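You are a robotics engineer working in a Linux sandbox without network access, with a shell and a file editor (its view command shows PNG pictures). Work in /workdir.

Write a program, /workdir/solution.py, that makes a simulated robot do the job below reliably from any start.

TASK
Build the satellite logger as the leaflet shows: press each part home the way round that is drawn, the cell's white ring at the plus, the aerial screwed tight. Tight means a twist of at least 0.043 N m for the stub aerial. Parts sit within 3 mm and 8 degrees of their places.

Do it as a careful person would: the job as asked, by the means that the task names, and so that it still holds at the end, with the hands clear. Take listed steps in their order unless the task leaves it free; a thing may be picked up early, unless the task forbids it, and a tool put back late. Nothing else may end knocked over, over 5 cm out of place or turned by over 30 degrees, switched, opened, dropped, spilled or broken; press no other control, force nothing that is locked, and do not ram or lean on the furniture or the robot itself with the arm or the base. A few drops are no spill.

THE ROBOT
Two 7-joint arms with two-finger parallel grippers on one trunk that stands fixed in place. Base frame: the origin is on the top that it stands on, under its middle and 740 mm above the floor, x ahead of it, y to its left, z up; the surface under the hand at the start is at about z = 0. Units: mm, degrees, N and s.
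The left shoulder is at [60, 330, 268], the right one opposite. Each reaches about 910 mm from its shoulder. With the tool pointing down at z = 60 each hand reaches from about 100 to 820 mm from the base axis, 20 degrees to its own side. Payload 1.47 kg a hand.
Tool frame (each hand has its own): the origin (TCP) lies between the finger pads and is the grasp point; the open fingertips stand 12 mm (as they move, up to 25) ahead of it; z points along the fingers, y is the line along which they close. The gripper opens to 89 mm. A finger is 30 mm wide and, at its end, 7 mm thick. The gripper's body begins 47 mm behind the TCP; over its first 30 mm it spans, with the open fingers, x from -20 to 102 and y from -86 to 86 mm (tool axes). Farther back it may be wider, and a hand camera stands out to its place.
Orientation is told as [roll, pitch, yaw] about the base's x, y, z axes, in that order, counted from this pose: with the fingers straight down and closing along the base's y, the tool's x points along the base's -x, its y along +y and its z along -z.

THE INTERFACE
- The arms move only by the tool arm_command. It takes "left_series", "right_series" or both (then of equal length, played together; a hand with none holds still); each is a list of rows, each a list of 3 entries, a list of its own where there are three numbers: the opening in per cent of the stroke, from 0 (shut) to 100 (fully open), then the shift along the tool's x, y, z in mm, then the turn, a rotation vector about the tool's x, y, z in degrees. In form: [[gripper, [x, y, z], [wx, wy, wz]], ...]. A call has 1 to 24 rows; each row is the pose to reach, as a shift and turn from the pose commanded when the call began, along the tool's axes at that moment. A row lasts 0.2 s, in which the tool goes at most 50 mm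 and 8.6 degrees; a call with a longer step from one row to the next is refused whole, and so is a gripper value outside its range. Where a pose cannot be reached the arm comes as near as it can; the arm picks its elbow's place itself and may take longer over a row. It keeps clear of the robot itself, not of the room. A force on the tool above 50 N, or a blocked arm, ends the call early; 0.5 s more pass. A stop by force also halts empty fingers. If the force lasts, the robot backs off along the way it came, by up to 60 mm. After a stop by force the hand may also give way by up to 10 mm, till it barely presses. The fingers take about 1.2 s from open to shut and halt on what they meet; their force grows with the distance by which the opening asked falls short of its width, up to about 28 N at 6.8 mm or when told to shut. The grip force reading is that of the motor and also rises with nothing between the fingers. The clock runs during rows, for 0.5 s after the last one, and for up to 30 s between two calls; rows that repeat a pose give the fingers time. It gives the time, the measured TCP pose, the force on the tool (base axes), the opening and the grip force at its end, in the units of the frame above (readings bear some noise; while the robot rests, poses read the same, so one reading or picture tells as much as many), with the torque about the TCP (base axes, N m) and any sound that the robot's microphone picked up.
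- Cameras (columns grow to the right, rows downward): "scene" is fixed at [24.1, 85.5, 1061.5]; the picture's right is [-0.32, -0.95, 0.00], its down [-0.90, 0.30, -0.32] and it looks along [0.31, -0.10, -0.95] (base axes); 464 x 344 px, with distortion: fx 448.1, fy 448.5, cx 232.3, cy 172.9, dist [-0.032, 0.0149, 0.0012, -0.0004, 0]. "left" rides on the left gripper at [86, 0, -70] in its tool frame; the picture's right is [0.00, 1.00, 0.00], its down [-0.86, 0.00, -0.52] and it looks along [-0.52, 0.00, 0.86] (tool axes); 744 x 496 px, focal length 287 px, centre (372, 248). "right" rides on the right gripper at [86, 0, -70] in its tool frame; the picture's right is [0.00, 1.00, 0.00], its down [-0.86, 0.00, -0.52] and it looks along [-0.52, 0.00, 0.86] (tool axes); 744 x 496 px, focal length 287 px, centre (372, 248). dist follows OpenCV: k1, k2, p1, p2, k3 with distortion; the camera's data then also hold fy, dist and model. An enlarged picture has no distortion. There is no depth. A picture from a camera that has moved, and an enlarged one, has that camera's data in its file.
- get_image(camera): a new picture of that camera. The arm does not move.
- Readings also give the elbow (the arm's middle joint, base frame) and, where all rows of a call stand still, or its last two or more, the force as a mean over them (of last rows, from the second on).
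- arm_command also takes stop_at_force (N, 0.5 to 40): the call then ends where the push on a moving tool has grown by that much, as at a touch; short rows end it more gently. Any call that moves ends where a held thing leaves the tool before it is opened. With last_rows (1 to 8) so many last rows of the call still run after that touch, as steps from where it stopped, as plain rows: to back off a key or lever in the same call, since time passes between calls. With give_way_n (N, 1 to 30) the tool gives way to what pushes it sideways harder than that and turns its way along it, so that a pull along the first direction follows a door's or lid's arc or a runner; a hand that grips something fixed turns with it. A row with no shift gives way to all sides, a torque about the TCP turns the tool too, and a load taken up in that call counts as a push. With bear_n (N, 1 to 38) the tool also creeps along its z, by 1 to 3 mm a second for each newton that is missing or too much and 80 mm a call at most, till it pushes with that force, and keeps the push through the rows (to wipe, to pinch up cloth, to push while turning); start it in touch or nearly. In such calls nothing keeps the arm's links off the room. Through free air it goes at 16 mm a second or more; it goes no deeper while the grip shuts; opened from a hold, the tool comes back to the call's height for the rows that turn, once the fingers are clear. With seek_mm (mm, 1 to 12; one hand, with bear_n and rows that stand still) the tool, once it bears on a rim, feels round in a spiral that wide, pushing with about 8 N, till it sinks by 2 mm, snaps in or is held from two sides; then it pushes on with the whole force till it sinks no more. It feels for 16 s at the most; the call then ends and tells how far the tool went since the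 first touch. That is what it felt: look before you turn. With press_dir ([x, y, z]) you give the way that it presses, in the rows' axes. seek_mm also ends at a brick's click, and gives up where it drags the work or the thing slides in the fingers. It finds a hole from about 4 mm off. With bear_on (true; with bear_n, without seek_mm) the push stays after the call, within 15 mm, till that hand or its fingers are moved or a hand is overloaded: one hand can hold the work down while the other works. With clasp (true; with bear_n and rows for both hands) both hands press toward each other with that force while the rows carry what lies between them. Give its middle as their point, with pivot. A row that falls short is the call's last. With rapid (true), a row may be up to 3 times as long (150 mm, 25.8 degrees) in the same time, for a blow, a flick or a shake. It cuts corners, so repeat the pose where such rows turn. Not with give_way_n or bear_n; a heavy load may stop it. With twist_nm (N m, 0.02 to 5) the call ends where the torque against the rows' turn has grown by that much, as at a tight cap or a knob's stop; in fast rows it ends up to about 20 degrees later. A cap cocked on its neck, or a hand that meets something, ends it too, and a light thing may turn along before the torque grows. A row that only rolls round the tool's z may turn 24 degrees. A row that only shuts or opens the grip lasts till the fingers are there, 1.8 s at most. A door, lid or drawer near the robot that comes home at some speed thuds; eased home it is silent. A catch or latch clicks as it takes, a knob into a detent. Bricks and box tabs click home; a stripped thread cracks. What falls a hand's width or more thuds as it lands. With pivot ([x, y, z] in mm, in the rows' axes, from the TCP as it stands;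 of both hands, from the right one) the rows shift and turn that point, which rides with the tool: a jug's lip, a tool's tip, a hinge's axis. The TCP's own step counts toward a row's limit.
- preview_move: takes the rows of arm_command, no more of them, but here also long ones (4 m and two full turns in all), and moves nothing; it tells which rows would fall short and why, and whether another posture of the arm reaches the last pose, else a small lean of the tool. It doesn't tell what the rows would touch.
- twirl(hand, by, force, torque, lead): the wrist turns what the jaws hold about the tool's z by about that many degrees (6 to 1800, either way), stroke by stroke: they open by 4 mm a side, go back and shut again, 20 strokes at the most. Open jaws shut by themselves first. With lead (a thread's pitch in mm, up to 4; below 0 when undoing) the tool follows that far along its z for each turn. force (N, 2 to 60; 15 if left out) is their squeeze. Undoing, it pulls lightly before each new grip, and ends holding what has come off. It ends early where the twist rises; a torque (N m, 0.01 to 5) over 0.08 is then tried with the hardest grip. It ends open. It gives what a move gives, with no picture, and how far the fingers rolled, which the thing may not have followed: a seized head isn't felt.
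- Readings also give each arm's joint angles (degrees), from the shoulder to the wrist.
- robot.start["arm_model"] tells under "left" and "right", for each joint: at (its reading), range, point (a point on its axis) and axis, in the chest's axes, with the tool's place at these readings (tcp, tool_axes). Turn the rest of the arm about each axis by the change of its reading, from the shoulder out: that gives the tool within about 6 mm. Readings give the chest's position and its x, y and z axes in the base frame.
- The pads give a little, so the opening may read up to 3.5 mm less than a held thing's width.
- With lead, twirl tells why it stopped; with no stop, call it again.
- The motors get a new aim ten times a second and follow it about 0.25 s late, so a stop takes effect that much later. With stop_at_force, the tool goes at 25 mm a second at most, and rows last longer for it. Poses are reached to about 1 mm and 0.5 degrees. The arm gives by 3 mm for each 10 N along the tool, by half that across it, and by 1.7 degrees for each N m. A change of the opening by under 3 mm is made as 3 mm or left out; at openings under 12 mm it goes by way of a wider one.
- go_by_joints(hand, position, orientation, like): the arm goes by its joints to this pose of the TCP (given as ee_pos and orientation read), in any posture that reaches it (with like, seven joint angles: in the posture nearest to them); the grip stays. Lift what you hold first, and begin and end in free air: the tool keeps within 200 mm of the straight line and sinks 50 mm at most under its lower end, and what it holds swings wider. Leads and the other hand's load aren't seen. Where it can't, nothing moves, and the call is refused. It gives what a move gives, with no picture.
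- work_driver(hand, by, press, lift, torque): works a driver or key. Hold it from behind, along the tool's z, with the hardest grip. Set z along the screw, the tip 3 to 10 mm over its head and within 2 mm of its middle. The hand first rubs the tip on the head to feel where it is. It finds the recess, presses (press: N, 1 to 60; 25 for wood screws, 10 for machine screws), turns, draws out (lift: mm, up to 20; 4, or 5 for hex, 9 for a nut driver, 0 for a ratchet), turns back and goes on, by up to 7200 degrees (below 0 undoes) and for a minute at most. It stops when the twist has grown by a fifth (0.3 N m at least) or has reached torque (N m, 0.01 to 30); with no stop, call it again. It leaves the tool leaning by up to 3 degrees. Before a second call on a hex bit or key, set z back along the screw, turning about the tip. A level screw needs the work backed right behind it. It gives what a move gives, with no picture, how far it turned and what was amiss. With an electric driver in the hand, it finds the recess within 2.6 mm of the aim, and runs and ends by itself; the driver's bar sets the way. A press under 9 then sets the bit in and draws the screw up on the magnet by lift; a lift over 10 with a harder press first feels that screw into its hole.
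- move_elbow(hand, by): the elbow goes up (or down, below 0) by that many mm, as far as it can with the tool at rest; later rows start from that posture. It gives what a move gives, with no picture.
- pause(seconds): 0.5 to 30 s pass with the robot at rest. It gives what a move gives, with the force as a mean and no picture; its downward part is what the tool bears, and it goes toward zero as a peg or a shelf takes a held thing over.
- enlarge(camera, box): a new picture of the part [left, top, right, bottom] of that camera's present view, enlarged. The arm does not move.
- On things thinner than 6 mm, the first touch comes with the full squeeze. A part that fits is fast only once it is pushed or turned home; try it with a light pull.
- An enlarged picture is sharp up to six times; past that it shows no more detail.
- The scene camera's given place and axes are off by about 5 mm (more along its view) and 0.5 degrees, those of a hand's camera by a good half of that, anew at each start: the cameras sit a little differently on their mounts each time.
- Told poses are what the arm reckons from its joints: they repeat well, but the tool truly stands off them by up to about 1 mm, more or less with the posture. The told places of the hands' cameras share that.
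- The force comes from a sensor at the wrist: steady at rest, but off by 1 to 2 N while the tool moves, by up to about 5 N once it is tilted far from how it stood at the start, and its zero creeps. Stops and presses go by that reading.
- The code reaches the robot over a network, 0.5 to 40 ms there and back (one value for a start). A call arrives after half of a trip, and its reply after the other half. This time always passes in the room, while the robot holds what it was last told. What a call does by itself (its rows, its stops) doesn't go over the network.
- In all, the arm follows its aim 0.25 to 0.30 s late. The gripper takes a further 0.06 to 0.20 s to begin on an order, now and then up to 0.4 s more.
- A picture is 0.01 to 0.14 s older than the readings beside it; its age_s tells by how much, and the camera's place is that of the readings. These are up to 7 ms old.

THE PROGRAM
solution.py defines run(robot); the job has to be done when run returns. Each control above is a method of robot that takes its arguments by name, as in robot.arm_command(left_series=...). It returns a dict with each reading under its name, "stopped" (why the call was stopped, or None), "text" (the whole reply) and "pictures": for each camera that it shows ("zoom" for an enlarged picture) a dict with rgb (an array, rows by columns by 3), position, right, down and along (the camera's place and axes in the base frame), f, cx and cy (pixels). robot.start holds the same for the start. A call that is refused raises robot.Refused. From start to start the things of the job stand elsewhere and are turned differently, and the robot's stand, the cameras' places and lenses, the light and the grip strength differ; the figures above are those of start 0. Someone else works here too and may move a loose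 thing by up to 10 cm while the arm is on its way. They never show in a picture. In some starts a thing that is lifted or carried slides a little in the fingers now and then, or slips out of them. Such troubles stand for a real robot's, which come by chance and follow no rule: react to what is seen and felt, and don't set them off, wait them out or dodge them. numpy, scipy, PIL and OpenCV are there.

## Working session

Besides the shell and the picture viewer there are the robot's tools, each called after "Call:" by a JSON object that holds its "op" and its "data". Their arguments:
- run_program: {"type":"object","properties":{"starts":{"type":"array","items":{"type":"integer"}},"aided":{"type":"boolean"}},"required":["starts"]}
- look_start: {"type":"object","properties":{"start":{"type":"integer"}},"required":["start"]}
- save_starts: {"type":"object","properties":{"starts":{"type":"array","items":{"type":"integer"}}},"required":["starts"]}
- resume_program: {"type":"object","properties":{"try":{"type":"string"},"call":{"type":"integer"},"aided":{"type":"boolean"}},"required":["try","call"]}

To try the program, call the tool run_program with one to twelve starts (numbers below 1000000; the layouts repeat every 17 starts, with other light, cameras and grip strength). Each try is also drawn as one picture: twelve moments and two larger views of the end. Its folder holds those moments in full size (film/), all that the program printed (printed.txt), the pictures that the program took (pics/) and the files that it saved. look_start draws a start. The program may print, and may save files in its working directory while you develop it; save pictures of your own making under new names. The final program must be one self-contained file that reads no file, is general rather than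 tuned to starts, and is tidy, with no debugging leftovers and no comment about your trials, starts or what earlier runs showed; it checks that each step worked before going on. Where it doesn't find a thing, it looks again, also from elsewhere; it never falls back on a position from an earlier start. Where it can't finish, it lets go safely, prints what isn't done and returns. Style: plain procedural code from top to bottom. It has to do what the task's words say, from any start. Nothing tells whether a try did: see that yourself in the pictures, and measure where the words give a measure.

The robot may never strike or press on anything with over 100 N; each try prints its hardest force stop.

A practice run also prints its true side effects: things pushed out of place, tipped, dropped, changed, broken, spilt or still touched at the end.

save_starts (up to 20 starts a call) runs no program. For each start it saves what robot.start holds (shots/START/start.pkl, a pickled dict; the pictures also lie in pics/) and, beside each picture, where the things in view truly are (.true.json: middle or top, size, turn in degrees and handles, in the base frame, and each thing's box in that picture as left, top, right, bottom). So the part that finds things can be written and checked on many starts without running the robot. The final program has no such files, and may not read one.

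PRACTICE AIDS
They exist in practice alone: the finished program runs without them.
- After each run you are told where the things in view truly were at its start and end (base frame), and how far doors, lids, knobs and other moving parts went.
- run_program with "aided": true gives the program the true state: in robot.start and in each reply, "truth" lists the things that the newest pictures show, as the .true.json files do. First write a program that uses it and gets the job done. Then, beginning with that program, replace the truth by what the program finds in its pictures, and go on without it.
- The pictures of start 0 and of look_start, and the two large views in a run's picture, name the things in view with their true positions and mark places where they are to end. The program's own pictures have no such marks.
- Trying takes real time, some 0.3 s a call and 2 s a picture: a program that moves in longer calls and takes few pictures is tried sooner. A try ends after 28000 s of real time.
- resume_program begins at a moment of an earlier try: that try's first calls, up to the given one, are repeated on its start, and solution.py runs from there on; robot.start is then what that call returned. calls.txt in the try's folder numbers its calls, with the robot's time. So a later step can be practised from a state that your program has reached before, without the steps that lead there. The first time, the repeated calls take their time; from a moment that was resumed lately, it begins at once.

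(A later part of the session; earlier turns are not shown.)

```bash
cd /workdir && cat dev/kin.py dev/vis.py
```

```text
import numpy as np
import cv2
from functools import cache
from types import SimpleNamespace
from scipy.fft import irfft2, next_fast_len, rfft2
from scipy.ndimage import gaussian_filter
from scipy.optimize import least_squares
from scipy.spatial import ConvexHull
from scipy.spatial.distance import cdist
from scipy.spatial.transform import Rotation

HANDS = ("left", "right")
SIDE = {"left": 1, "right": -1}
W = SimpleNamespace()


def frame(position=(0, 0, 0), rotation=None):
    T = np.eye(4)
    T[:3, 3] = position
    if rotation is not None:
        T[:3, :3] = rotation
    return T


def turn(axis, degrees):
    """Rotation matrix about "x", "y" or "z"."""
    return Rotation.from_euler(axis, degrees, degrees=True).as_matrix()


def apply(T, points):
    return np.asarray(points, float) @ T[:3, :3].T + T[:3, 3]


def shifted(T, shift):
    return frame(T[:3, 3] + shift, T[:3, :3])


def nudge(T, step):
    """T moved in its own axes by three shifts (mm) and a rotation vector (rad)."""
    return T @ frame(step[:3], Rotation.from_rotvec(step[3:]).as_matrix())


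def step_between(A, B):
    D = np.linalg.inv(A) @ B
    return np.r_[D[:3, 3], Rotation.from_matrix(D[:3, :3]).as_rotvec()]


def angle_between(a, b):
    return np.degrees(np.arctan2(np.linalg.norm(np.cross(a, b)), np.dot(a, b)))


UP = np.array([0.0, 0.0, 1.0])
DOWN = np.diag([-1.0, 1.0, -1.0])


def pointing_down(position, yaw):
    return frame(position, turn("z", yaw) @ DOWN)


def call(name, **arguments):
    reply = getattr(W.robot, name)(**arguments)
    W.readings.update(reply)
    return reply


def tool(hand):
    angles = W.readings[hand + "_orientation"]
    return frame(W.readings[hand + "_ee_pos"], turn("xyz", angles) @ DOWN)


def joints(hand):
    return np.array(W.readings[hand + "_joint angles"], float)


def forward(hand, q):
    """Tool pose, Jacobian and the joints' places at these joint angles."""
    model = W.robot.start["arm_model"][hand]
    T = frame(W.robot.start["chest position"])
    points, axes = [], []
    for point, axis, change in zip(model["point"], model["axis"], np.radians(q - model["at"])):
        points.append(apply(T, point))
        axes.append(T[:3, :3] @ axis)
        R = cv2.Rodrigues(np.array(axis) / np.linalg.norm(axis) * change)[0]
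        T = T @ frame(point - R @ point, R)
    u, _, vt = np.linalg.svd(np.array(model["tool_axes"]).T)
    T = T @ frame(model["tcp"], u @ vt)
    return T, np.hstack([np.cross(axes, T[:3, 3] - points), axes]).T, np.array(points)


def inverse(hand, T, q):
    """Joint angles for a tool pose with the elbow up, found from q; None if out of reach."""
    q = np.array(q, float)
    scale = np.array([1, 1, 1, 300, 300, 300])
    for _ in range(40):
        now, J, _ = forward(hand, q)
        spin = cv2.Rodrigues(T[:3, :3] @ now[:3, :3].T)[0].ravel()
        error = np.r_[np.r_[T[:3, 3] - now[:3, 3], spin] * scale, -np.radians(q[2]) * 300]
        if np.linalg.norm(error) < 0.5:
            return q
        J = np.vstack([J * scale[:, None], np.eye(7)[2] * 300])
        step = np.degrees(np.linalg.solve(J.T @ J + 100 * np.eye(7), J.T @ error))
        q += step * min(1, 25 / np.abs(step).max())
    return None


def bearing(hand, position):
    return np.degrees(np.arctan2(position[1] - 330 * SIDE[hand], position[0] - 60))


def posture(hand, T):
    """The natural joint angles for a tool pose; None if out of reach."""
    azimuth = bearing(hand, T[:3, 3])
    level = Rotation.align_vectors([[0, 0, -1]], [T[:3, 2]])[0].as_matrix() @ T[:3, 0]
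    wrist = SIDE[hand] * (np.degrees(np.arctan2(level[1], level[0])) - azimuth)
    q = inverse(hand, T, [-SIDE[hand] * azimuth, 0, 0, 120, 0, 60, wrist])
    if q is not None:
        q[6] = (q[6] + 180) % 360 - 180
    return q


# ---------------------------------------------------------------- solid models

def box(colour, x, y, width, depth, low, high, rim=None, sides=4, taper=1.0):
    """An upright box; rim is the colour of its sides where that differs."""
    return SimpleNamespace(colour=colour, rim=rim or colour, sides=sides, taper=taper,
                           middle=np.array([x, y, (low + high) / 2]), half=np.array([width, depth, high - low]) / 2)


def rod(colour, x, y, diameter, low, high, rim=None, taper=1.0):
    return box(colour, x, y, diameter, diameter, low, high, rim, 24, taper)


def corners_of(solid):
    """The lower and the upper corners of a solid."""
    angles = np.arange(solid.sides) * 2 * np.pi / solid.sides
    ring = np.array([[1, -1], [1, 1], [-1, 1], [-1, -1]]) if solid.sides == 4 else np.c_[np.cos(angles), np.sin(angles)]
    return [solid.middle + solid.half * np.c_[ring * scale, np.full(solid.sides, z)] for scale, z in ((1, -1), (solid.taper, 1))]


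def unit(vectors):
    return vectors / (np.linalg.norm(vectors, axis=-1, keepdims=True) + 1e-12)


def spread(length, spacing):
    count = max(1, int(round(length / spacing)))
    return (np.arange(count) + 0.5) / count


def build(solids, spacing):
    """A model: the planes of each solid, and sample points along the edges and on the faces.

    An edge row holds the point, the direction, the normals of both faces and their colour numbers.
    A face row holds the point, the normal, the area and the colour number.
    """
    planes, edges, faces = [], [], []
    for index, solid in enumerate(solids):
        cap, rim, height = 2 * index, 2 * index + 1, 2 * solid.half[2]
        lower, upper = corners_of(solid)
        normals = unit(np.cross(np.roll(lower, -1, axis=0) - lower, upper - lower))
        planes.append((np.vstack([normals, UP, -UP]), np.r_[(normals * lower).sum(1), upper[0, 2], -lower[0, 2]] - 0.01))
        for k, normal in enumerate(normals):
            following = (k + 1) % solid.sides
            for ring, out in ((upper, UP), (lower, -UP)):
                run = ring[following] - ring[k]
                edges += [np.r_[ring[k] + t * run, unit(run), normal, out, rim, cap] for t in spread(np.linalg.norm(run), spacing)]
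            if height > 1:
                rise, length = upper[k] - lower[k], np.linalg.norm(run)
                edges += [np.r_[lower[k] + t * rise, unit(rise), normal, normals[k - 1], rim, rim] for t in spread(height, spacing)]
                spots = [lower[k] + t * rise + s * run * (1 + t * (solid.taper - 1))
                         for s in spread(length, 2 * spacing) for t in spread(height, 2 * spacing)]
                faces += [np.r_[spot, normal, length * height / len(spots), rim] for spot in spots]
        xs, ys = (2 * spread(2 * half, 2 * spacing) - 1 for half in solid.half[:2])
        for scale, z in ((1, -1), (solid.taper, 1)):
            area = 4 * solid.half[0] * solid.half[1] * scale ** 2 / len(xs) / len(ys)
            faces += [np.r_[solid.middle + solid.half * (x * scale, y * scale, z), z * UP, area, cap]
                      for x in xs for y in ys if solid.sides == 4 or np.hypot(x, y) < 1]
    corners = np.vstack([ring for solid in solids for ring in corners_of(solid)])
    model = SimpleNamespace(solids=solids, planes=planes, edges=np.array(edges), faces=np.array(faces),
                            colours=np.array([(solid.colour, solid.rim) for solid in solids]).ravel(),
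                            hull=corners[ConvexHull(corners).vertices])
    model.faces = model.faces[~hidden(model, model.faces[:, :3], model.faces[:, :3] + 0.3 * model.faces[:, 3:6])]
    return model


def hidden(model, points, eye):
    """Which of the points a solid of the model hides from the eye."""
    result = np.zeros(len(points), bool)
    for normal, offset in model.planes:
        rate = (eye - points) @ normal.T
        rate[np.abs(rate) < 1e-9] = 1e-9
        t = (offset - points @ normal.T) / rate
        enter = np.where(rate < 0, t, 0).max(1).clip(0)
        result |= np.where(rate > 0, t, 1).min(1).clip(None, 1) > enter
    return result


# ---------------------------------------------------------------- pictures

def project(view, points):
    """Array positions (column, row) and depths of points in the base frame."""
    local = (points - view.pose[:3, 3]) @ view.pose[:3, :3]
    depth = np.maximum(local[..., 2], 1e-3)
    return view.f * local[..., :2] / depth[..., None] + view.centre, depth


def inside(view, pixels, margin=0):
    rows, columns = view.rgb.shape[:2]
    return (pixels >= margin).all(-1) & (pixels[..., 0] <= columns - 1 - margin) & (pixels[..., 1] <= rows - 1 - margin)


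def sample(image, pixels, mode=cv2.INTER_LINEAR):
    return cv2.remap(image, pixels.astype(np.float32), None, mode, borderMode=cv2.BORDER_REPLICATE)


def blocked(view, points, blockers):
    """Which of the points other things (pairs of model and pose) hide in the view."""
    result = np.zeros(len(points), bool)
    for model, T in blockers:
        back = np.linalg.inv(T)
        result |= hidden(model, apply(back, points), apply(back, view.pose[:3, 3]))
    return result


def edge_offsets(model, T, view, reach, blockers):
    """How far the picture's edges lie from the outlines of the model's colours, in mm across the view."""
    eye = apply(np.linalg.inv(T), view.pose[:3, 3])
    edges = model.edges
    first, second = (((eye - edges[:, :3]) * edges[:, k:k + 3]).sum(1) > 0 for k in (6, 9))
    colours = model.colours[edges[:, 12:14].astype(int)]
    pixels, depth = project(view, apply(T, edges[:, :3]))
    keep = (first != second) | (first & (colours[:, 0] != colours[:, 1]))
    keep &= inside(view, pixels, 3 + reach * view.f / np.median(depth))
    keep[keep] = ~hidden(model, edges[keep, :3], eye) & ~blocked(view, apply(T, edges[keep, :3]), view.blockers + blockers)
    if not keep.any():
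        return None
    edges, second, colours = edges[keep], second[keep], np.where(second, colours[:, 1], colours[:, 0])[keep]
    normals = unit(np.cross(edges[:, 3:6], eye - edges[:, :3]))
    outward = (normals * np.where(second[:, None], edges[:, 6:9], edges[:, 9:12])).sum(1)
    normals = (normals * np.sign(outward)[:, None]) @ T[:3, :3].T
    points, steps = apply(T, edges[:, :3]), np.linspace(-1.25, 1.25, 31) * reach
    lines = points[:, None] + steps[:, None] * normals[:, None]
    pixels = project(view, lines)[0]
    way = unit(pixels[:, -1:] - pixels[:, :1])
    slope = sample(view.slopes[0], pixels) * way[..., :1] + sample(view.slopes[1], pixels) * way[..., 1:]
    strength, fitting = np.sqrt((slope ** 2).mean(2)), np.ones(lines.shape[:2])
    for colour in set(colours):
        rows, aside = colours == colour, 0.6 * normals[colours == colour, None]
        if colour in SHADE:
            strength[rows] = (-SHADE[colour] * slope[rows].mean(2)).clip(0)
        else:
            fitting[rows] += (lookup(view, colour, lines[rows] - aside) - lookup(view, colour, lines[rows] + aside)).clip(-0.7)
    left, peak, right = strength[:, :-2], strength[:, 1:-1], strength[:, 2:]
    merit = np.sqrt(peak) * ((peak > left) & (peak >= right)) * (fitting * np.exp(-(steps / reach) ** 2))[:, 1:-1]
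    rows, best = np.arange(len(edges)), merit.argmax(1)
    left, peak, right = left[rows, best], peak[rows, best], right[rows, best]
    fine = (right - left) / np.maximum(2 * (2 * peak - left - right), 1e-6)
    offsets = steps[1:-1][best] + fine.clip(-0.5, 0.5) * (steps[1] - steps[0])
    weights = (merit.max(1) > 0) * peak ** 2 / (peak ** 2 + 9)
    return SimpleNamespace(edges=edges, points=points, normals=normals, offsets=offsets, weights=weights)


def moved(T, step, axes):
    """T shifted, and turned about its own origin, along the given axes."""
    return frame(T[:3, 3] + axes @ step[:3], Rotation.from_rotvec(axes @ step[3:6]).as_matrix() @ T[:3, :3])


def refine(model, T, views, reaches, freedom=(20, 20, 20, 30, 30, 30), axes=np.eye(3), blockers=(), prior=None):
    """Pose at which the model's outlines lie on the edges in the views, and the share of them that do.

    freedom is how far (mm, degrees) the pose is expected to differ from the prior along the axes.
    All outlines may also swell or shrink a little together, and each of several views may shift
    a little by itself, as the arm's readings do.
    """
    prior = T if prior is None else prior
    stiffness = 1 / np.r_[freedom[:3], np.radians(freedom[3:]), 0.06, [0.3 if len(views) > 1 else 1e-3] * 3 * len(views)] ** 2
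    drift, share = np.zeros((len(views), 3)), 0.0
    for reach in reaches:
        blocks, offsets, weights = [], [], []
        for k, view in enumerate(views):
            found = edge_offsets(model, shifted(T, drift[k]), view, reach, list(blockers))
            if found:
                block = np.zeros((len(found.offsets), len(stiffness)))
                block[:, :3] = found.normals @ axes
                block[:, 3:6] = np.cross(found.points - T[:3, 3], found.normals) @ axes
                block[:, 6] = 1
                block[:, 7 + 3 * k:10 + 3 * k] = found.normals
                blocks.append(block)
                offsets.append(found.offsets)
                weights.append(found.weights)
        if not blocks:
            return T, 0.0
        J, offsets, weights = np.vstack(blocks), np.concatenate(offsets), np.concatenate(weights)
        spin = Rotation.from_matrix(T[:3, :3] @ prior[:3, :3].T).as_rotvec()
        so_far = np.r_[(T[:3, 3] - prior[:3, 3]) @ axes, spin @ axes, 0, drift.ravel()]
        step = np.zeros(len(stiffness))
        for width in (0.7, 0.5, 0.35, 0.25, 0.25):
            w = weights / (1 + ((offsets - J @ step) / (width * reach)) ** 2) ** 2 / max(0.4, reach / 2) ** 2
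            step = np.linalg.solve((J.T * w) @ J + np.diag(stiffness), (J.T * w) @ offsets - stiffness * so_far)
        T, drift = moved(T, step, axes), drift + step[7:].reshape(-1, 3)
        share = float(np.mean(weights * (np.abs(offsets - J @ step) < 0.4 * reach)))
    return T, share


SHADE = {"white": 1, "silk": 1, "black": -1}
PALETTE = {"mat": (125, 145, 158), "table": (175, 171, 160), "navy": (8, 26, 48), "cloth": (35, 85, 135),
           "green": (35, 125, 55), "teal": (35, 122, 84), "red": (150, 18, 4), "purple": (90, 22, 122),
           "blue": (12, 72, 145), "yellow": (140, 110, 4), "gold": (210, 170, 40), "brown": (62, 52, 36),
           "black": (24, 19, 13), "olive": (85, 75, 30), "grey": (55, 48, 42), "metal": (200, 196, 188), "cream": (205, 195, 175), "white": (200, 195, 180)}


def colour_tables():
    """For each colour, how much (-1 to 1) a pixel value speaks for it: over the table, over either, over the mat."""
    density = {}
    for name, rgb in PALETTE.items():
        matt = name in ("mat", "table")
        shade, glare = np.meshgrid(np.linspace(0.3, 1.5, 49), np.r_[0, np.geomspace(0.002, 0.02 if matt else 0.35, 30)])
        weight = np.exp(-((shade - 0.95) / 0.45) ** 2) * np.where(glare == 0, 25, 1)
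        pixels = 255 * ((shade[..., None] * rgb / 255) ** 2.2 + glare[..., None]).clip(0, 0.999) ** (1 / 2.2)
        counts = np.histogramdd(pixels.reshape(-1, 3), 43, [(0, 258)] * 3, weights=weight.ravel())[0]
        density[name] = gaussian_filter(counts / counts.sum(), 0.9 if matt else 1.3).ravel()
    for name in ("teal", "brown", "blue"):
        density[name] = 0.65 * density[name] + 0.25 * density["metal"] + 0.05 * (density["gold"] + density["black"])
    density["olive"] = 0.8 * density["olive"] + 0.1 * (density["table"] + density["black"])
    density["mirror"] = (density["metal"] + density["mat"] + density["table"]) / 3
    anything = 1 / 43 ** 3
    floor = np.array([share * density["mat"] + (1 - share) * density["table"] for share in (0.02, 0.5, 0.98)])
    tables = {"floor": np.tanh(np.log((floor + 0.01 * anything) / (2 * anything + 0.5 * density["black"])))}
    for name, own in density.items():
        rest = 0.15 * anything + sum(0.08 * density[other] for other in ("black", "navy", "cloth") if other != name)
        rest = rest + (floor if name != "mat" else 0 * floor + density["table"] + anything)
        tables[name] = (own - rest) / (own + rest)
    return {name: table.astype(np.float32).ravel() for name, table in tables.items()}


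TABLES = colour_tables()


def white_balance(images):
    """Gains that bring the mat and the table in these images to their colours."""
    pixels = np.vstack([image[::6, ::6].reshape(-1, 3) for image in images]).astype(float)
    pixels = pixels[pixels.min(1) > 70]
    blueness = pixels[:, 2] / pixels[:, 0]
    nominal = np.where((blueness > 1.09)[:, None], PALETTE["mat"], PALETTE["table"])
    ratio = (nominal / pixels)[(blueness > 0.78) & (blueness < 1.6)]
    return np.median(ratio / ratio[:, 1:2], axis=0) * np.median(ratio[:, 1])


def make_view(picture, correction=np.eye(4), gain=1.0, mat=None, blockers=()):
    """A picture with its camera's corrected pose, its gradients and the colour bin of each pixel."""
    axes = np.c_[picture["right"], picture["down"], picture["along"]]
    told = frame(picture["position"], Rotation.from_matrix(axes).as_matrix())
    smooth = cv2.GaussianBlur(picture["rgb"].astype(np.float32), (0, 0), 0.9)
    view = SimpleNamespace(rgb=picture["rgb"], f=picture["f"], centre=np.array([picture["cx"], picture["cy"]]) - 0.5,
                           told=told, pose=told @ correction, blockers=list(blockers), maps={},
                           slopes=[cv2.Sobel(smooth, -1, dx, 1 - dx, scale=1 / 8) for dx in (1, 0)])
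    ground = 1
    if mat is not None:
        rows, columns = np.indices(smooth.shape[:2])
        rays = np.dstack([columns - view.centre[0], rows - view.centre[1], 0 * rows + view.f]) @ view.pose[:3, :3].T
        spots = view.pose[:3, 3] + rays * (view.pose[2, 3] - MAT_TOP / 2) / np.maximum(-rays[..., 2:], 1)
        ground = np.digitize(within_mat(mat, spots), (-6, 6))
    view.bins = ((smooth * gain).clip(0, 255) / 6).astype(np.int32) @ [43 * 43, 43, 1] + ground * 43 ** 3
    return view


def within_mat(mat, points):
    """How far (mm) the points lie inside the mat's outline."""
    return (np.array(MAT_SIZE) / 2 - np.abs(apply(np.linalg.inv(mat), points)[..., :2])).min(-1)


def likeness(view, colour):
    """Image of how much each pixel speaks for the colour."""
    if colour not in view.maps:
        view.maps[colour] = TABLES[colour][view.bins]
    return view.maps[colour]


def lookup(view, colour, points):
    """The likeness at the places of a 2-D array of points; 0 outside the picture."""
    pixels = project(view, points)[0].clip(-9, 2000).astype(np.float32)
    return cv2.remap(likeness(view, colour), pixels, None, cv2.INTER_LINEAR)


# ---------------------------------------------------------------- finding a model's pose

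def visible_faces(model, T, view):
    """For each colour, the model's face points that the view shows and the areas that they cover in it."""
    eye = apply(np.linalg.inv(T), view.pose[:3, 3])
    faces = model.faces[model.faces[:, 3:6] @ eye > 0]
    faces = faces[~hidden(model, faces[:, :3], eye) & ~blocked(view, apply(T, faces[:, :3]), view.blockers)]
    colours = model.colours[faces[:, 7].astype(int)]
    areas = faces[:, 6] * (faces[:, 3:6] @ eye) / np.linalg.norm(eye)
    return [(colour, faces[colours == colour], areas[colours == colour]) for colour in sorted(set(colours) & set(TABLES))]


def agreement(model, poses, views):
    """For each of some poses near the first, the area (mm2) of the model whose colours the views confirm."""
    poses, score = np.array(poses), np.zeros(len(poses))
    for view in views:
        sight = unit(np.einsum("kji,kj->ki", poses[:, :3, :3], view.pose[:3, 3] - poses[:, :3, 3]))
        for colour, faces, _ in visible_faces(model, poses[0], view):
            points = faces[:, :3] @ poses[:, :3, :3].transpose(0, 2, 1) + poses[:, None, :3, 3]
            score += (lookup(view, colour, points) * (sight @ faces[:, 3:6].T).clip(0)) @ faces[:, 6]
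    return score / len(views)


def search(model, views, place, rotations, lifts, cell, radius):
    """For each rotation, the best pose of the model standing within radius of a place; the best come first."""
    size = next_fast_len(int(2 * (radius + np.ptp(model.hull, axis=0).max() * 0.7) / cell), real=True)
    plane = place[2] + np.mean(lifts) + np.ptp(model.hull[:, 2]) / 2
    steps = ((np.arange(3 * size) - 1) / 3 - size // 2) * cell
    grid = np.dstack(np.broadcast_arrays(place[0] + steps[:, None], place[1] + steps[None], plane))
    spectra = [{colour: rfft2(cv2.resize(lookup(view, colour, grid), (size, size), interpolation=cv2.INTER_AREA))
                for colour in set(model.colours) & set(TABLES)} for view in views]
    waves = np.dstack(np.meshgrid(np.fft.fftfreq(size), np.fft.rfftfreq(size), indexing="ij"))
    rays = np.array([(place[0], place[1], plane) - view.pose[:3, 3] for view in views])
    parallax = np.array([[np.exp(-2j * np.pi * waves @ ray[:2] / ray[2] * lift / cell) for ray in rays] for lift in lifts])
    shifts = (np.arange(size) - size // 2) * cell
    outside = np.hypot(shifts[:, None], shifts[None]) > radius
    found = []
    for R in rotations:
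        hull = model.hull @ R.T
        T = frame(place - np.r_[hull[:, :2].mean(0), hull[:, 2].min()], R)
        products = np.zeros(parallax.shape[1:], complex)
        for product, view, spectrum in zip(products, views, spectra):
            eye = view.pose[:3, 3]
            for colour, faces, areas in visible_faces(model, T, view):
                ray = apply(T, faces[:, :3]) - eye
                cells = np.round((eye[:2] + ray[:, :2] * (plane - eye[2]) / ray[:, 2:] - place[:2]) / cell).astype(int) % size
                product += spectrum[colour] * rfft2(np.bincount(cells @ [size, 1], areas, size * size).reshape(size, size)).conj()
        scores = np.where(outside, -np.inf, irfft2((parallax * products).sum(1), (size, size)))
        k, i, j = np.unravel_index(scores.argmax(), scores.shape)
        found.append((scores.max() / len(views), shifted(T, [shifts[i], shifts[j], lifts[k]])))
    return sorted(found, key=lambda entry: -entry[0])


def polish(model, T, views, scatter, rounds=6):
    """The pose near T whose colours agree best, by rounds of random trials; scatter is in mm and degrees."""
    random, scatter = np.random.default_rng(0), np.r_[scatter[:3], np.radians(scatter[3:])]
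    for _ in range(rounds):
        steps = random.normal(size=(120, 6)) * scatter
        steps[0] = 0
        poses = np.tile(T, (len(steps), 1, 1))
        poses[:, :3, :3] = Rotation.from_rotvec(steps[:, 3:]).as_matrix() @ T[:3, :3]
        poses[:, :3, 3] += steps[:, :3]
        best = steps[np.argsort(-agreement(model, poses, views))[:12]]
        T, scatter = moved(T, best.mean(0), np.eye(3)), 0.3 * scatter + 0.7 * np.sqrt((best ** 2).mean(0))
    return T
```

```bash
cd /workdir && cat dev/models.py dev/world.py
```

```text
# ---------------------------------------------------------------- the kit

MAT_SIZE = (280, 780)
MAT_TOP = 8.0
BOARD_TOP = 31.5
SOCKET_TOP = 9.1
# module: its place on the carrier, the size of its circuit board and the size of its socket
MODULES = {"receiver": (-30, 23, 28, 34, 23.8, 9.4), "controller": (-82, 25, 21, 52, 9.4, 44.2),
           "radio": (66, 7, 22, 32, 9.4, 26.4), "sensor": (20, 13, 17.8, 22, 16.2, 9.4),
           "display": (-22, -39, 35.3, 33.4, 28.9, 9.4), "memory": (-82, -43, 24, 30, 21.3, 9.4),
           "charger": (82, -45, 19.7, 24.3, 18.7, 9.4), "encoder": (32, -41, 22, 30, 9.4, 21.3)}


def carrier_solids():
    solids = [box("navy", 0, 0, 250, 158, -1.6, -0.03, "olive")]
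    for x, y, width, depth, socket_width, socket_depth in MODULES.values():
        width, depth = np.ceil([width, depth]) + 1.7
        solids.append(box("white", x, y, socket_width, socket_depth, 0, SOCKET_TOP))
        for s in (-0.5, 0.5):
            solids += [box("silk", x + s * width, y, 0.7, depth, -0.03, 0.03), box("silk", x, y + s * depth, width, 0.7, -0.03, 0.03)]
    solids += [box("green", x, 65, 19.5, 12.7, 0, SOCKET_TOP) for x in (-112, -66)]
    solids += [box("gold", 104, 21, 9.8, 9.8, 0, 7), rod("gold", 104, 21, 6.4, 7, 13.5), box("grey", 42, 59, 72.6, 25, 0, 2.5)]
    for s in (-1, 1):
        solids.append(box("grey", 42 + 35.4 * s, 59, 1.8, 25, 2.5, 19))
        solids += [box("grey", 42 + 26.2 * s, 59 + y, 16.6, 1.5, 2.5, 14.7) for y in (-11.7, 11.7)]
    return solids


def module_solids(name, colour, fittings, thickness=1.6):
    _, _, width, depth, socket_width, socket_depth = MODULES[name]
    return [box(colour, 0, 0, width, depth, 0, thickness, "olive"),
            box("black", 0, 0, socket_width - 4.2, socket_depth - 4.2, -8.3, 0)] + fittings


def part_solids():
    return {
        "terminal": [box("green", 0, 0, 16.9, 12.8, 0, 12.9), box("green", 0, 0, 15.1, 8, -7.5, 0),
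                     *[rod("metal", x, 1.55, 3.9, 12.9, 13) for x in (-5.1, 0, 5.1)],
                     *[box("black", x, -6.45, 3.3, 0.1, 2.6, 7.4) for x in (-5.1, 0, 5.1)]],
        "cell": [rod("purple", 0, 0, 18.4, -32.2, 24.5), rod("cream", 0, 0, 18.4, 24.5, 31.8)],
        "receiver": module_solids("receiver", "cream", [
            box("black", 0, 2, 22, 22, 1.6, 4, "mirror"), box("cream", 0, 2, 18, 18, 4, 8, "black")]),
        "controller": module_solids("controller", "teal", [
            box("metal", 0, 24.1, 8.2, 6.7, 1.1, 4), rod("black", 0, -1.7, 7, 1.1, 2)], 1.1),
        "radio": module_solids("radio", "red", [box("metal", 0, 4.5, 16, 18, 1.6, 4.5, "red")]),
        "sensor": module_solids("sensor", "brown", [
            box("gold", 7.6, 5.2, 2.4, 10, 1.6, 1.7), box("gold", -7.6, -4.6, 2.4, 10, 1.6, 1.7),
            box("gold", 3.2, 7.7, 3.4, 3.4, 1.6, 1.7), box("gold", -3.4, 9.3, 3, 1.5, 1.6, 1.7),
            box("gold", -3, -4.3, 1.5, 3, 1.6, 1.7)]),
        "display": module_solids("display", "blue", [
            box("black", 0, -0.6, 34.2, 23.5, 0.9, 2.7), box("olive", 0.3, -14, 12.5, 3.4, 0.9, 1.5)], 0.9),
        "memory": module_solids("memory", "purple", [
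            box("metal", 0, 5, 15, 15, 1.6, 3.6, "purple"), box("black", 0, -7, 6, 3.5, 1.6, 2.8),
            box("black", 0, 13.7, 11, 2.4, 1.6, 2.8)]),
        "charger": module_solids("charger", "teal", [
            box("metal", 0, -9.2, 6.6, 5.7, 1.6, 4.2), box("black", 4.3, 4.7, 3.6, 5, 1.6, 3)]),
        "encoder": module_solids("encoder", "yellow", [
            box("metal", 0, 0, 12, 13, 1.6, 7.6), rod("metal", 0, 0, 9.5, 7.6, 11), rod("metal", 0, 0, 6, 11, 23),
            box("black", 0, 10.5, 13, 4.8, 1.6, 5.5)]),
        "knob": [rod("mirror", 0, 0, 15.5, 0, 15.9), rod("black", 0, 0, 13.6, 15.9, 16)],
        "aerial": [rod("gold", 0, 0, 12, 0, 8), rod("black", 0, 0, 12, 8, 26), rod("black", 0, 0, 12, 26, 52.5, taper=0.65)]}


def gripper_solids(opening):
    """The pads, the backs of the fingers, and then the rest of the hand, in the tool's frame."""
    tip, gap = fingertip(opening), opening / 2
    return ([box("black", 0, s * (gap + 3.5), 31, 7, tip - 39, tip) for s in (-1, 1)]
            + [box("black", 0, s * (gap + 10), 16, 6, tip - 39, tip - 6) for s in (-1, 1)]
            + [box("black", 0, s * (gap + 19), 32, 30, -60, tip - 35) for s in (-1, 1)]
            + [box("black", 4, 0, 54, max(110, opening + 104), -82, -36), box("black", -8, 0, 104, 110, -150, -80),
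               box("black", 92, 0, 40, 34, -110, -78), box("black", 94, 0, 22, 34, -78, -64)])


def fingertip(opening):
    """How far the fingertips stand ahead of the TCP."""
    return np.sqrt(55 ** 2 - (opening / 2 - 8.9) ** 2) - 29.4


MAT = build([box("mat", 0, 0, *MAT_SIZE, 0, MAT_TOP)], 5)
CARRIER = build(carrier_solids(), 1.2)
CARRIER_ROUGH = build([solid for solid in carrier_solids() if solid.colour != "silk"], 2.5)
CARRIER_FOOT = build([box("black", 0, 0, 266, 172, -BOARD_TOP, -8)], 20)


def make_part(name, solids, held_by=0):
    """A part's model; it is gripped by one of its solids."""
    part = build(solids, 0.7)
    part.name, part.rough, part.grip, part.round = name, build(solids, 1.2), solids[held_by], solids[0].sides > 4
    part.middle = np.average([solid.middle for solid in solids], axis=0, weights=[solid.half.prod() for solid in solids])
    return part


PARTS = {name: make_part(name, solids, int(name == "aerial")) for name, solids in part_solids().items()}
# The leaflet's steps: the part, its seat on the carrier, and how far it goes in from its first touch.
STEPS = ([("terminal", frame([x, 65, 10.2]), 7) for x in (-112, -66)]
         + [("cell", frame([42, 59, 12], turn("y", 90)), 10)]
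         + [(name, frame([*MODULES[name][:2], 10.3]), 7.1) for name in MODULES]
         + [("knob", frame([*MODULES["encoder"][:2], 23]), 10), ("aerial", frame([104, 21, 7]), 6.5)])


# ---------------------------------------------------------------- the workplace as height maps of 1 mm cells

CORNER = np.array([-250, -950])
CELLS = (1050, 1900)
GRID = np.dstack([*(np.indices(CELLS) + CORNER[:, None, None]), np.zeros(CELLS)]).astype(np.float32)


def cells(points):
    index = (points[..., :2] - CORNER + 0.5).astype(int)
    return index[..., 0].clip(0, CELLS[0] - 1), index[..., 1].clip(0, CELLS[1] - 1)


def window(place, radius):
    """The cells of a square round a place."""
    low, high = cells(np.asarray(place) - radius), cells(np.asarray(place) + radius)
    return np.s_[low[0]:high[0], low[1]:high[1]]


def grown(image, radius):
    return cv2.dilate(image, cv2.getStructuringElement(cv2.MORPH_ELLIPSE, (2 * radius + 1,) * 2))


def filled(shape, pixels):
    """Mask of the convex outline round some array positions (column, row)."""
    outline = cv2.convexHull(np.round(pixels.clip(-9999, 9999) * 16).astype(np.int32))
    return cv2.fillConvexPoly(np.zeros(shape, np.uint8), outline, 1, shift=4)


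def footprint(points, margin):
    """A window of cells, and the mask in it of the outline round the points."""
    area = window(points.mean(0), np.ptp(points[:, :2], axis=0).max() + margin)
    mask = filled(GRID[area].shape[:2], (points - GRID[area][0, 0])[:, 1::-1])
    return area, grown(mask, margin) > 0


def stamp(heights, model, T, margin=0):
    for solid in model.solids:
        corners = apply(T, np.vstack(corners_of(solid)))
        area, mask = footprint(corners, margin)
        heights[area] = np.maximum(heights[area], mask * corners[:, 2].max())


def map_fixed_things():
    """Heights of the mat, the leaflet, the walls, the shelf, the robot's feet and the carrier with what sits on it."""
    ahead, aside, _ = np.moveaxis(apply(np.linalg.inv(W.mat), GRID), -1, 0)
    W.floor = MAT_TOP * (within_mat(W.mat, GRID) > 0)
    behind, along, _ = np.moveaxis(apply(np.linalg.inv(W.leaflet), GRID), -1, 0)
    heights = np.maximum(W.floor, (behind * 1.37).clip(0, 265) * (np.abs(along) < 235))
    heights[(aside < -670) | (ahead > 390) | ((aside > 565) & (ahead > 45))] = 700
    for x, y, radius, height in ROBOT_FEET:
        heights = np.maximum(heights, height * (np.hypot(GRID[..., 0] - x, GRID[..., 1] - y) < radius))
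    W.fixed = heights.astype(np.float32)
    if W.carrier is not None:
        stamp(W.fixed, CARRIER_FOOT, W.carrier, 1)
        for part, T in [(CARRIER, np.eye(4))] + W.seated:
            stamp(W.fixed, part, W.carrier @ T)


ROBOT_FEET = [(60, 330, 66, 16), (60, 330, 50, 200), (60, -330, 66, 16), (60, -330, 50, 200), (0, 0, 60, 700)]


def from_above(view, image, area, height):
    """What an image of the view shows on a level plane, cell by cell; 0 where it shows nothing."""
    camera = np.array([[view.f, 0, view.centre[0]], [0, view.f, view.centre[1]], [0, 0, 1]]) @ view.pose[:3, :3].T
    homography = camera @ np.c_[[0, 1, 0], [1, 0, 0], GRID[area][0, 0] + height * UP - view.pose[:3, 3]]
    return cv2.warpPerspective(image, homography, GRID[area].shape[1::-1], flags=cv2.INTER_LINEAR | cv2.WARP_INVERSE_MAP)


def silhouette(model, T, view, margin):
    """Mask of the model in the view, grown by a margin (mm)."""
    mask = np.zeros(view.rgb.shape[:2], np.uint8)
    for solid in model.solids:
        mask |= filled(mask.shape, project(view, apply(T, np.vstack(corners_of(solid))))[0])
    return grown(mask, int(margin * view.f / max(project(view, T[:3, 3])[1], 50))) > 0


def map_loose_things(views, area, levels, ignored=()):
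    """Heights of what stands about: space is taken where no view sees the floor through it."""
    images = []
    for view in views:
        image = np.where(likeness(view, "floor") > 0, -50, 1).astype(np.float32)
        for model, T in view.blockers + [(CARRIER_ROUGH, W.carrier), (CARRIER_FOOT, W.carrier), *ignored]:
            image[silhouette(model, T, view, 1.5)] = 0
        images.append(image)
    taken = np.ones(GRID[area].shape[:2], np.uint8)
    heights = np.zeros(taken.shape, np.float32)
    for level, following in zip(levels, levels[1:]):
        votes = sum(from_above(view, image, area, level) for view, image in zip(views, images))
        solid = cv2.morphologyEx((votes > 1.5).astype(np.uint8), cv2.MORPH_OPEN, np.ones((3, 3)))
        solid &= grown(taken, int(following - level)) | (level <= 2 * MAT_TOP)
        heights[solid > 0], taken = following, solid
    W.loose[area] = heights * (W.fixed[area] <= MAT_TOP)
```

```bash
cd /workdir && cat dev/mot.py dev/plan.py
```

```text
# ---------------------------------------------------------------- room for the hand and the arm

CRUISE = 130.0
AROUND = np.array([[0, 0, -1]] + [[np.cos(a), np.sin(a), -0.3] for a in np.arange(8) * np.pi / 4])


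class Trouble(Exception):
    """A step went wrong in a way that a new attempt may mend."""


@cache
def gripper(opening):
    """A model of the fingers, with points on their tips and all over the hand."""
    solids = gripper_solids(opening)
    fingers, body = build(solids[:6], 50), build(solids[4:], 8)
    near = build(solids[:4], 2.5).edges[:, :3]
    fingers.tips = near[near[:, 2] > fingertip(opening) - 12]
    fingers.points = np.vstack([near, body.edges[:, :3], body.faces[:, :3]])
    return fingers


def crowding(points):
    """Cost of where each set of points lies: infinite in fixed things, high in loose ones."""
    index = cells(points)
    room = (points[..., 2] - W.fixed[index]).min(-1)
    sunk = (W.loose[index] - points[..., 2]).clip(0, 8)
    return np.where(room < 0.6, np.inf, np.exp(-room.clip(0) / 0.8)) + 0.08 * sunk.max(-1) + 0.006 * sunk.sum(-1)


def limbs(hand, q):
    """The middles of balls that cover the arm from the elbow to the hand, and from its foot to the elbow."""
    T, _, places = forward(hand, q)
    return (np.vstack([np.linspace(places[3], places[4], 5), np.linspace(places[6], apply(T, [0, 0, -110]), 3)]),
            np.vstack([np.linspace(places[0] * [1, 1, 0], places[0], 8), np.linspace(places[0], places[2], 6)]), T)


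def other(hand):
    return HANDS[hand == "left"]


def arm_cost(hand, q):
    """Cost of the arm's nearness to the other one; infinite where it touches that, itself or a fixed thing."""
    outer, inner, T = limbs(hand, q)
    points = outer[:, None] + 60 * AROUND
    apart = cdist(np.vstack([outer, T[:3, 3]]), W.parked[other(hand)]).min()
    own = (cdist(apply(T, gripper(40).points[::5]), inner) - np.where(inner[:, 2] > 200, 90, 55)).min()
    if apart < 190 or own < 0 or (points[..., 2] < W.fixed[cells(points)]).any():
        return np.inf
    return np.exp((270 - apart) / 70) + np.exp(-own / 15)


def strain(hand, T):
    """Cost of the arm's posture at a tool pose; infinite where it is out of reach or touches something."""
    q = posture(hand, T)
    if q is None:
        return np.inf
    ranges = np.array(W.robot.start["arm_model"][hand]["range"])
    margins = np.r_[q - ranges[:, 0], ranges[:, 1] - q, q[3] - 25, abs(q[5]) - 5]
    if margins.min() < 4:
        return np.inf
    return np.exp(-margins / 7).sum() + (q[4] / 170) ** 2 + (max(q[1], 0) / 70) ** 2 + arm_cost(hand, q)


# ---------------------------------------------------------------- moving

def command(hand, steps, **options):
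    rows = [[W.opening[hand] / 0.888, list(step[:3]), list(np.degrees(step[3:]))] for step in steps]
    return call("arm_command", **{hand + "_series": rows}, **options)


def keep_still(hand, rows=2, **options):
    return command(hand, np.zeros((rows, 6)), **options)


def move(hand, T, stride=40.0, **options):
    """Go straight to a tool pose; tells why it stopped, if it did."""
    step = step_between(tool(hand), T)
    count = int(max(np.linalg.norm(step[:3]) / stride, np.degrees(np.linalg.norm(step[3:])) / 7)) + 1
    stopped = command(hand, np.linspace(0, step, count + 1)[1:25], **options)["stopped"]
    return stopped or (move(hand, T, stride, **options) if count > 24 else None)


def shift(hand, by, **options):
    return move(hand, shifted(tool(hand), by), **options)


def settle(hand, T):
    """Go to a tool pose and work off what friction in the joints leaves over."""
    stopped = move(hand, T)
    for _ in range(4):
        error = step_between(tool(hand), T)
        if stopped or np.linalg.norm(error * [1, 1, 1, 30, 30, 30]) < 0.4:
            break
        stopped = command(hand, [0.6 * error])["stopped"]
    if stopped or np.linalg.norm(tool(hand)[:3, 3] - T[:3, 3]) > 2.5:
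        raise Trouble("the hand did not get to its place")


def open_to(hand, opening):
    W.opening[hand] = min(opening, 88.8)
    keep_still(hand)


def width(hand):
    return W.readings[hand + "_width"]


def force(hand):
    return np.array(W.readings[hand + "_wrist_force"], float)


def raised(T, height):
    return shifted(T, max(0, height - T[2, 3]) * UP)


def sweep_is_clear(hand, first, last):
    """Whether the hand, with what it may hold, and the arm stay clear on the way between two postures."""
    for q in np.linspace(first, last, int(np.abs(last - first).max() / 6) + 3)[1:-1]:
        points = apply(forward(hand, q)[0], gripper(round(W.opening[hand] or 30)).points) - 25 * UP
        index = cells(points)
        if (points[:, 2] < np.maximum(W.fixed[index], W.loose[index].clip(45))).any() or arm_cost(hand, q) == np.inf:
            return False
    return True


def swing(hand, first, last):
    """Go by the joints from one posture to another, in halves where the way is long; tells why it stopped."""
    if np.abs(last - first).max() < 110:
        T = forward(hand, last)[0]
        angles = Rotation.from_matrix(T[:3, :3] @ DOWN).as_euler("xyz", degrees=True)
        try:
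            return call("go_by_joints", hand=hand, position=list(T[:3, 3]), orientation=list(angles), like=list(last))["stopped"]
        except W.robot.Refused:
            if np.abs(last - first).max() < 20:
                return "refused"
    return swing(hand, first, (first + last) / 2) or swing(hand, (first + last) / 2, last)


def travel(hand, T):
    """Rise, swing over to above a tool pose by the joints, and come down on it."""
    if hand != W.active:
        park(W.active)
        W.active = hand
    here, middle = tool(hand), pointing_down([380, 250 * SIDE[hand], 300], 180)
    routes = [[raised(here, height), raised(T, height)] for height in (CRUISE, 170, 220, 280, 350)]
    routes += [[raised(here, height), middle, raised(T, height)] for height in (200, 280, 350)]
    for route in routes:
        postures = [inverse(hand, route[0], joints(hand))] + [posture(hand, pose) for pose in route[1:]]
        if all(q is not None for q in postures) and all(sweep_is_clear(hand, a, b) for a, b in zip(postures, postures[1:])):
            break
    else:
        raise Trouble("no clear way for the arm")
    stopped = route[0][2, 3] > here[2, 3] + 5 and move(hand, route[0])
    for first, last in zip(postures, postures[1:]):
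        stopped = stopped or swing(hand, first, last)
    if stopped or (route[-1][2, 3] > T[2, 3] + 1 and move(hand, T)):
        raise Trouble("stopped on the way")


def parking_pose(hand):
    aside = np.clip(SIDE[hand] * W.mat[1, 3] + 450, 380, 500)
    return pointing_down([290, SIDE[hand] * aside, 320], 90 * SIDE[hand])


def park(hand):
    travel(hand, parking_pose(hand))


# ---------------------------------------------------------------- choosing a grasp

ASIDE, DEPTH = (values.ravel() for values in np.meshgrid(np.arange(-15, 16, 1.5), np.arange(-6, 13, 0.75)))
FLIP = frame(rotation=turn("z", 180))


def best_grasp(part, axis, lean, P, cost_at_goal):
    """The best grasp, in the part's frame, that closes along its x or y axis and leans about that axis."""
    solid, closing = part.grip, np.eye(3)[axis]
    ahead = Rotation.from_rotvec(lean * closing, degrees=True).apply(-UP)
    R, size = np.c_[np.cross(closing, ahead), closing, ahead], 2 * solid.half[axis]
    spots = np.array([solid.half * (a * (not part.round) * np.eye(3)[1 - axis] + b * UP)
                      for a in np.linspace(-1, 1, 11) for b in np.linspace(-1, 1, 11)])
    local = spots @ R
    cover = ((15.5 - np.abs(local[:, 0] - ASIDE[:, None])) / 3).clip(0, 1) * ((DEPTH[:, None] - local[:, 2]) / 4).clip(0, 1)
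    share = cover.mean(1) + 1e-9
    off_centre = cover @ (local[:, 0] + (solid.middle - part.middle) @ R[:, 0]) / len(spots) / share
    origins = solid.middle + np.outer(ASIDE, R[:, 0]) + np.outer(DEPTH - fingertip(size), ahead)
    cost = np.where(share < 0.15, np.inf, -np.log(share)) + (off_centre / 12) ** 2 + (ASIDE / 25) ** 2 + 0.005 * DEPTH
    cost += cost_at_goal(origins[:, None] + gripper(round(size + 2)).tips @ R.T)
    options = []
    for play in (5, 9):
        back = (fingertip(size) - fingertip(size + play)) * ahead
        total = cost + crowding(apply(P, (origins + back)[:, None] + gripper(round(size + play)).tips @ R.T)) + 1.5 / play
        options.append(SimpleNamespace(cost=total.min(), pose=frame(origins[total.argmin()], R), size=size, opening=size + play))
    return min(options, key=lambda option: option.cost)


def hand_cost(T, opening):
    """Cost of the hand at a pose and on its last stretch towards it."""
    points = gripper(round(opening)).points
    return crowding(apply(T, points + [[[0, 0, 0]], [[0, 0, -22]]])).max() + (angle_between(T[:3, 2], -UP) / 60) ** 2


def rests(part, axis):
    """The angles about its x or y axis at which the part rests on a level top."""
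    outline = part.hull[:, [1 - axis, 2]] - part.middle[[1 - axis, 2]]
    outline = outline[ConvexHull(outline).vertices]
    angles = []
    for a, b in zip(outline, np.roll(outline, -1, axis=0)):
        along = unit(b - a)
        if min(-a @ along, b @ along) > 0.14 * abs(a @ [along[1], -along[0]]):
            angles.append(np.degrees(np.arctan2(along[1], along[0])) * (1 if axis else -1))
    return angles


def standing(part, R, place):
    """Pose of the part, turned by R, on the floor at a place."""
    return frame(np.r_[place[:2] - (R @ part.middle)[:2], place[2] - (part.hull @ R[2]).min()], R)


def twins(part, P):
    """The poses in which the part looks the same as in P, as far as they matter for a grasp."""
    if not part.round:
        return [P]
    if abs(P[2, 2]) > 0.9:
        return [P @ frame(rotation=turn("z", yaw)) for yaw in range(0, 180, 30)]
    level = unit(np.cross(UP, P[:3, 2]))
    return [frame(P[:3, 3], np.c_[np.cross(level, P[:3, 2]), level, P[:3, 2]])]


def reaches(P, grasp):
    """Both ways round and with both hands: the cost, the hand and the grasp's pose in the part's frame."""
    for G in (grasp.pose, grasp.pose @ FLIP):
        cost = grasp.cost + hand_cost(P @ G, grasp.opening)
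        cost += sum(3 * np.exp(-np.linalg.norm(step_between(P @ G, T) * [1, 1, 1, 20, 20, 20]) / 8) for T in W.failed)
        for hand in HANDS if cost < np.inf else ():
            total = cost + strain(hand, P @ G) + 0.15 * (hand != W.active)
            if total < np.inf:
                yield total, hand, G


def direct_plans(part, P, seat):
    """Ways to take the part so that it goes into its seat with the fingers pointing down."""
    lean = np.degrees(np.arctan2(seat[2, 0], seat[2, 2]))
    for start in twins(part, P):
        for axis in (1,) if part.round else (0, 1):
            grasp = best_grasp(part, axis, lean, start, lambda points: crowding(apply(seat, points)))
            goals = twins(part, seat) + [T @ FLIP for T in twins(part, seat)] if part.round and lean == 0 else [seat]
            for cost, hand, G in reaches(start, grasp):
                ends = [hand_cost(goal @ G, grasp.size + 5) + strain(hand, goal @ G) for goal in goals]
                yield SimpleNamespace(cost=cost + min(ends), hand=hand, start=start, grasp=G, size=grasp.size,
                                      opening=grasp.opening, goal=goals[np.argmin(ends)], direct=True)


def free_places(near):
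    """Some bare, level places, the nearest to a point first."""
    edges = grown(W.floor.astype(np.uint8), 1) > W.floor
    bare = (np.maximum(W.fixed, W.loose) <= W.floor) & ~edges & (GRID[..., 0] > 130) & (within_mat(W.mat, GRID) > -120)
    room = cv2.distanceTransform(bare.astype(np.uint8), cv2.DIST_L2, 5)
    merit = np.where(room > 22, room.clip(0, 42) + W.floor - np.linalg.norm(GRID - near, axis=-1) / 25, -np.inf)
    places = []
    while merit.max() > -np.inf and len(places) < 10:
        best = np.unravel_index(merit.argmax(), CELLS)
        places.append(GRID[best] + W.floor[best] * UP)
        merit[window(places[-1], 70)] = -np.inf
    return places


def turnings(part, start, seat):
    """Ways to take the part and hold it over a bare top in a pose of rest that is no farther from upright."""
    tilt = angle_between(start[2, :3], seat[2, :3])
    for axis in (1,) if part.round else (0, 1):
        for angle in rests(part, axis) if abs(start[2, axis]) < 0.4 else ():
            rest = standing(part, turn("xy"[axis], angle), np.zeros(3))
            left = angle_between(rest[2, :3], seat[2, :3])
            for lean in range(-180, 180, 5 if left < tilt - 20 else 15) if left < tilt + 15 else ():
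                slants = [angle_between(T[2, :3], turn("xy"[axis], lean) @ UP) for T in (start, rest)]
                if max(slants) < 66 and sum(slants) < 120:
                    grasp = best_grasp(part, axis, lean, start, lambda points: level_cost(apply(rest, points)))
                    for cost, hand, G in reaches(start, grasp):
                        cost += level_cost(apply(rest @ G, gripper(round(grasp.size + 5)).points)) + (slants[1] / 60) ** 2
                        yield SimpleNamespace(cost=cost + 2 + left / 18, hand=hand, start=start, grasp=G, size=grasp.size,
                                              opening=grasp.opening, goal=rest, direct=False)


def awkwardness(hand, P, seat):
    """Cost of coming at a part that lies tilted from half way between above and its own top."""
    top = P[:3, :3] @ seat[2, :3]
    if top[2] > 0.95:
        return 0
    closing = unit(np.cross(UP, top + 1e-6))
    ahead = Rotation.from_rotvec(40 * closing, degrees=True).apply(-UP)
    T = frame(P[:3, 3] - 35 * ahead, np.c_[np.cross(closing, ahead), closing, ahead])
    return min(3, *(strain(hand, T @ G) + hand_cost(T @ G, 35) for G in (np.eye(4), FLIP)))


def staged_plans(part, P, seat):
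    """Ways to take the part and set it down in the open, where a hand that can reach its seat takes it anew."""
    takes = [take for start in twins(part, P) for take in turnings(part, start, seat) if take.cost < np.inf]
    able = [hand for hand in HANDS if min(strain(hand, pointing_down(seat[:3, 3], yaw)) for yaw in (90, 270)) < 1.5]
    places = [place for place in free_places((P[:3, 3] + seat[:3, 3]) / 2)
              if any(260 < np.hypot(*(place[:2] - [60, 330 * SIDE[hand]])) < 600 for hand in able or HANDS)]
    for take in sorted(takes, key=lambda take: take.cost)[:4]:
        for rank, place in enumerate(places[:4]):
            for goal in (frame(place, turn("z", yaw)) @ take.goal for yaw in range(0, 360, 30)):
                cost = take.cost + 0.1 * rank + crowding(apply(goal @ take.grasp, gripper(round(take.size + 5)).points))
                if cost < take.cost + 3:
                    cost += strain(take.hand, goal @ take.grasp) + awkwardness(take.hand, goal, seat)
                    yield SimpleNamespace(**{**vars(take), "cost": cost, "goal": goal})


def level_cost(points):
    """Cost of each set of points above a bare top at height zero."""
    room = points[..., 2].min(-1)
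    return np.where(room < 0.8, np.inf, np.exp(-room.clip(0) / 0.8))


def choose_plan(part, P, seat):
    plans = list(direct_plans(part, P, seat))
    if min([plan.cost for plan in plans], default=np.inf) > 2.8:
        plans += staged_plans(part, P, seat)
    plans = [plan for plan in plans if plan.cost < np.inf]
    if not plans:
        raise Trouble("no way to grip it")
    return min(plans, key=lambda plan: plan.cost)
```

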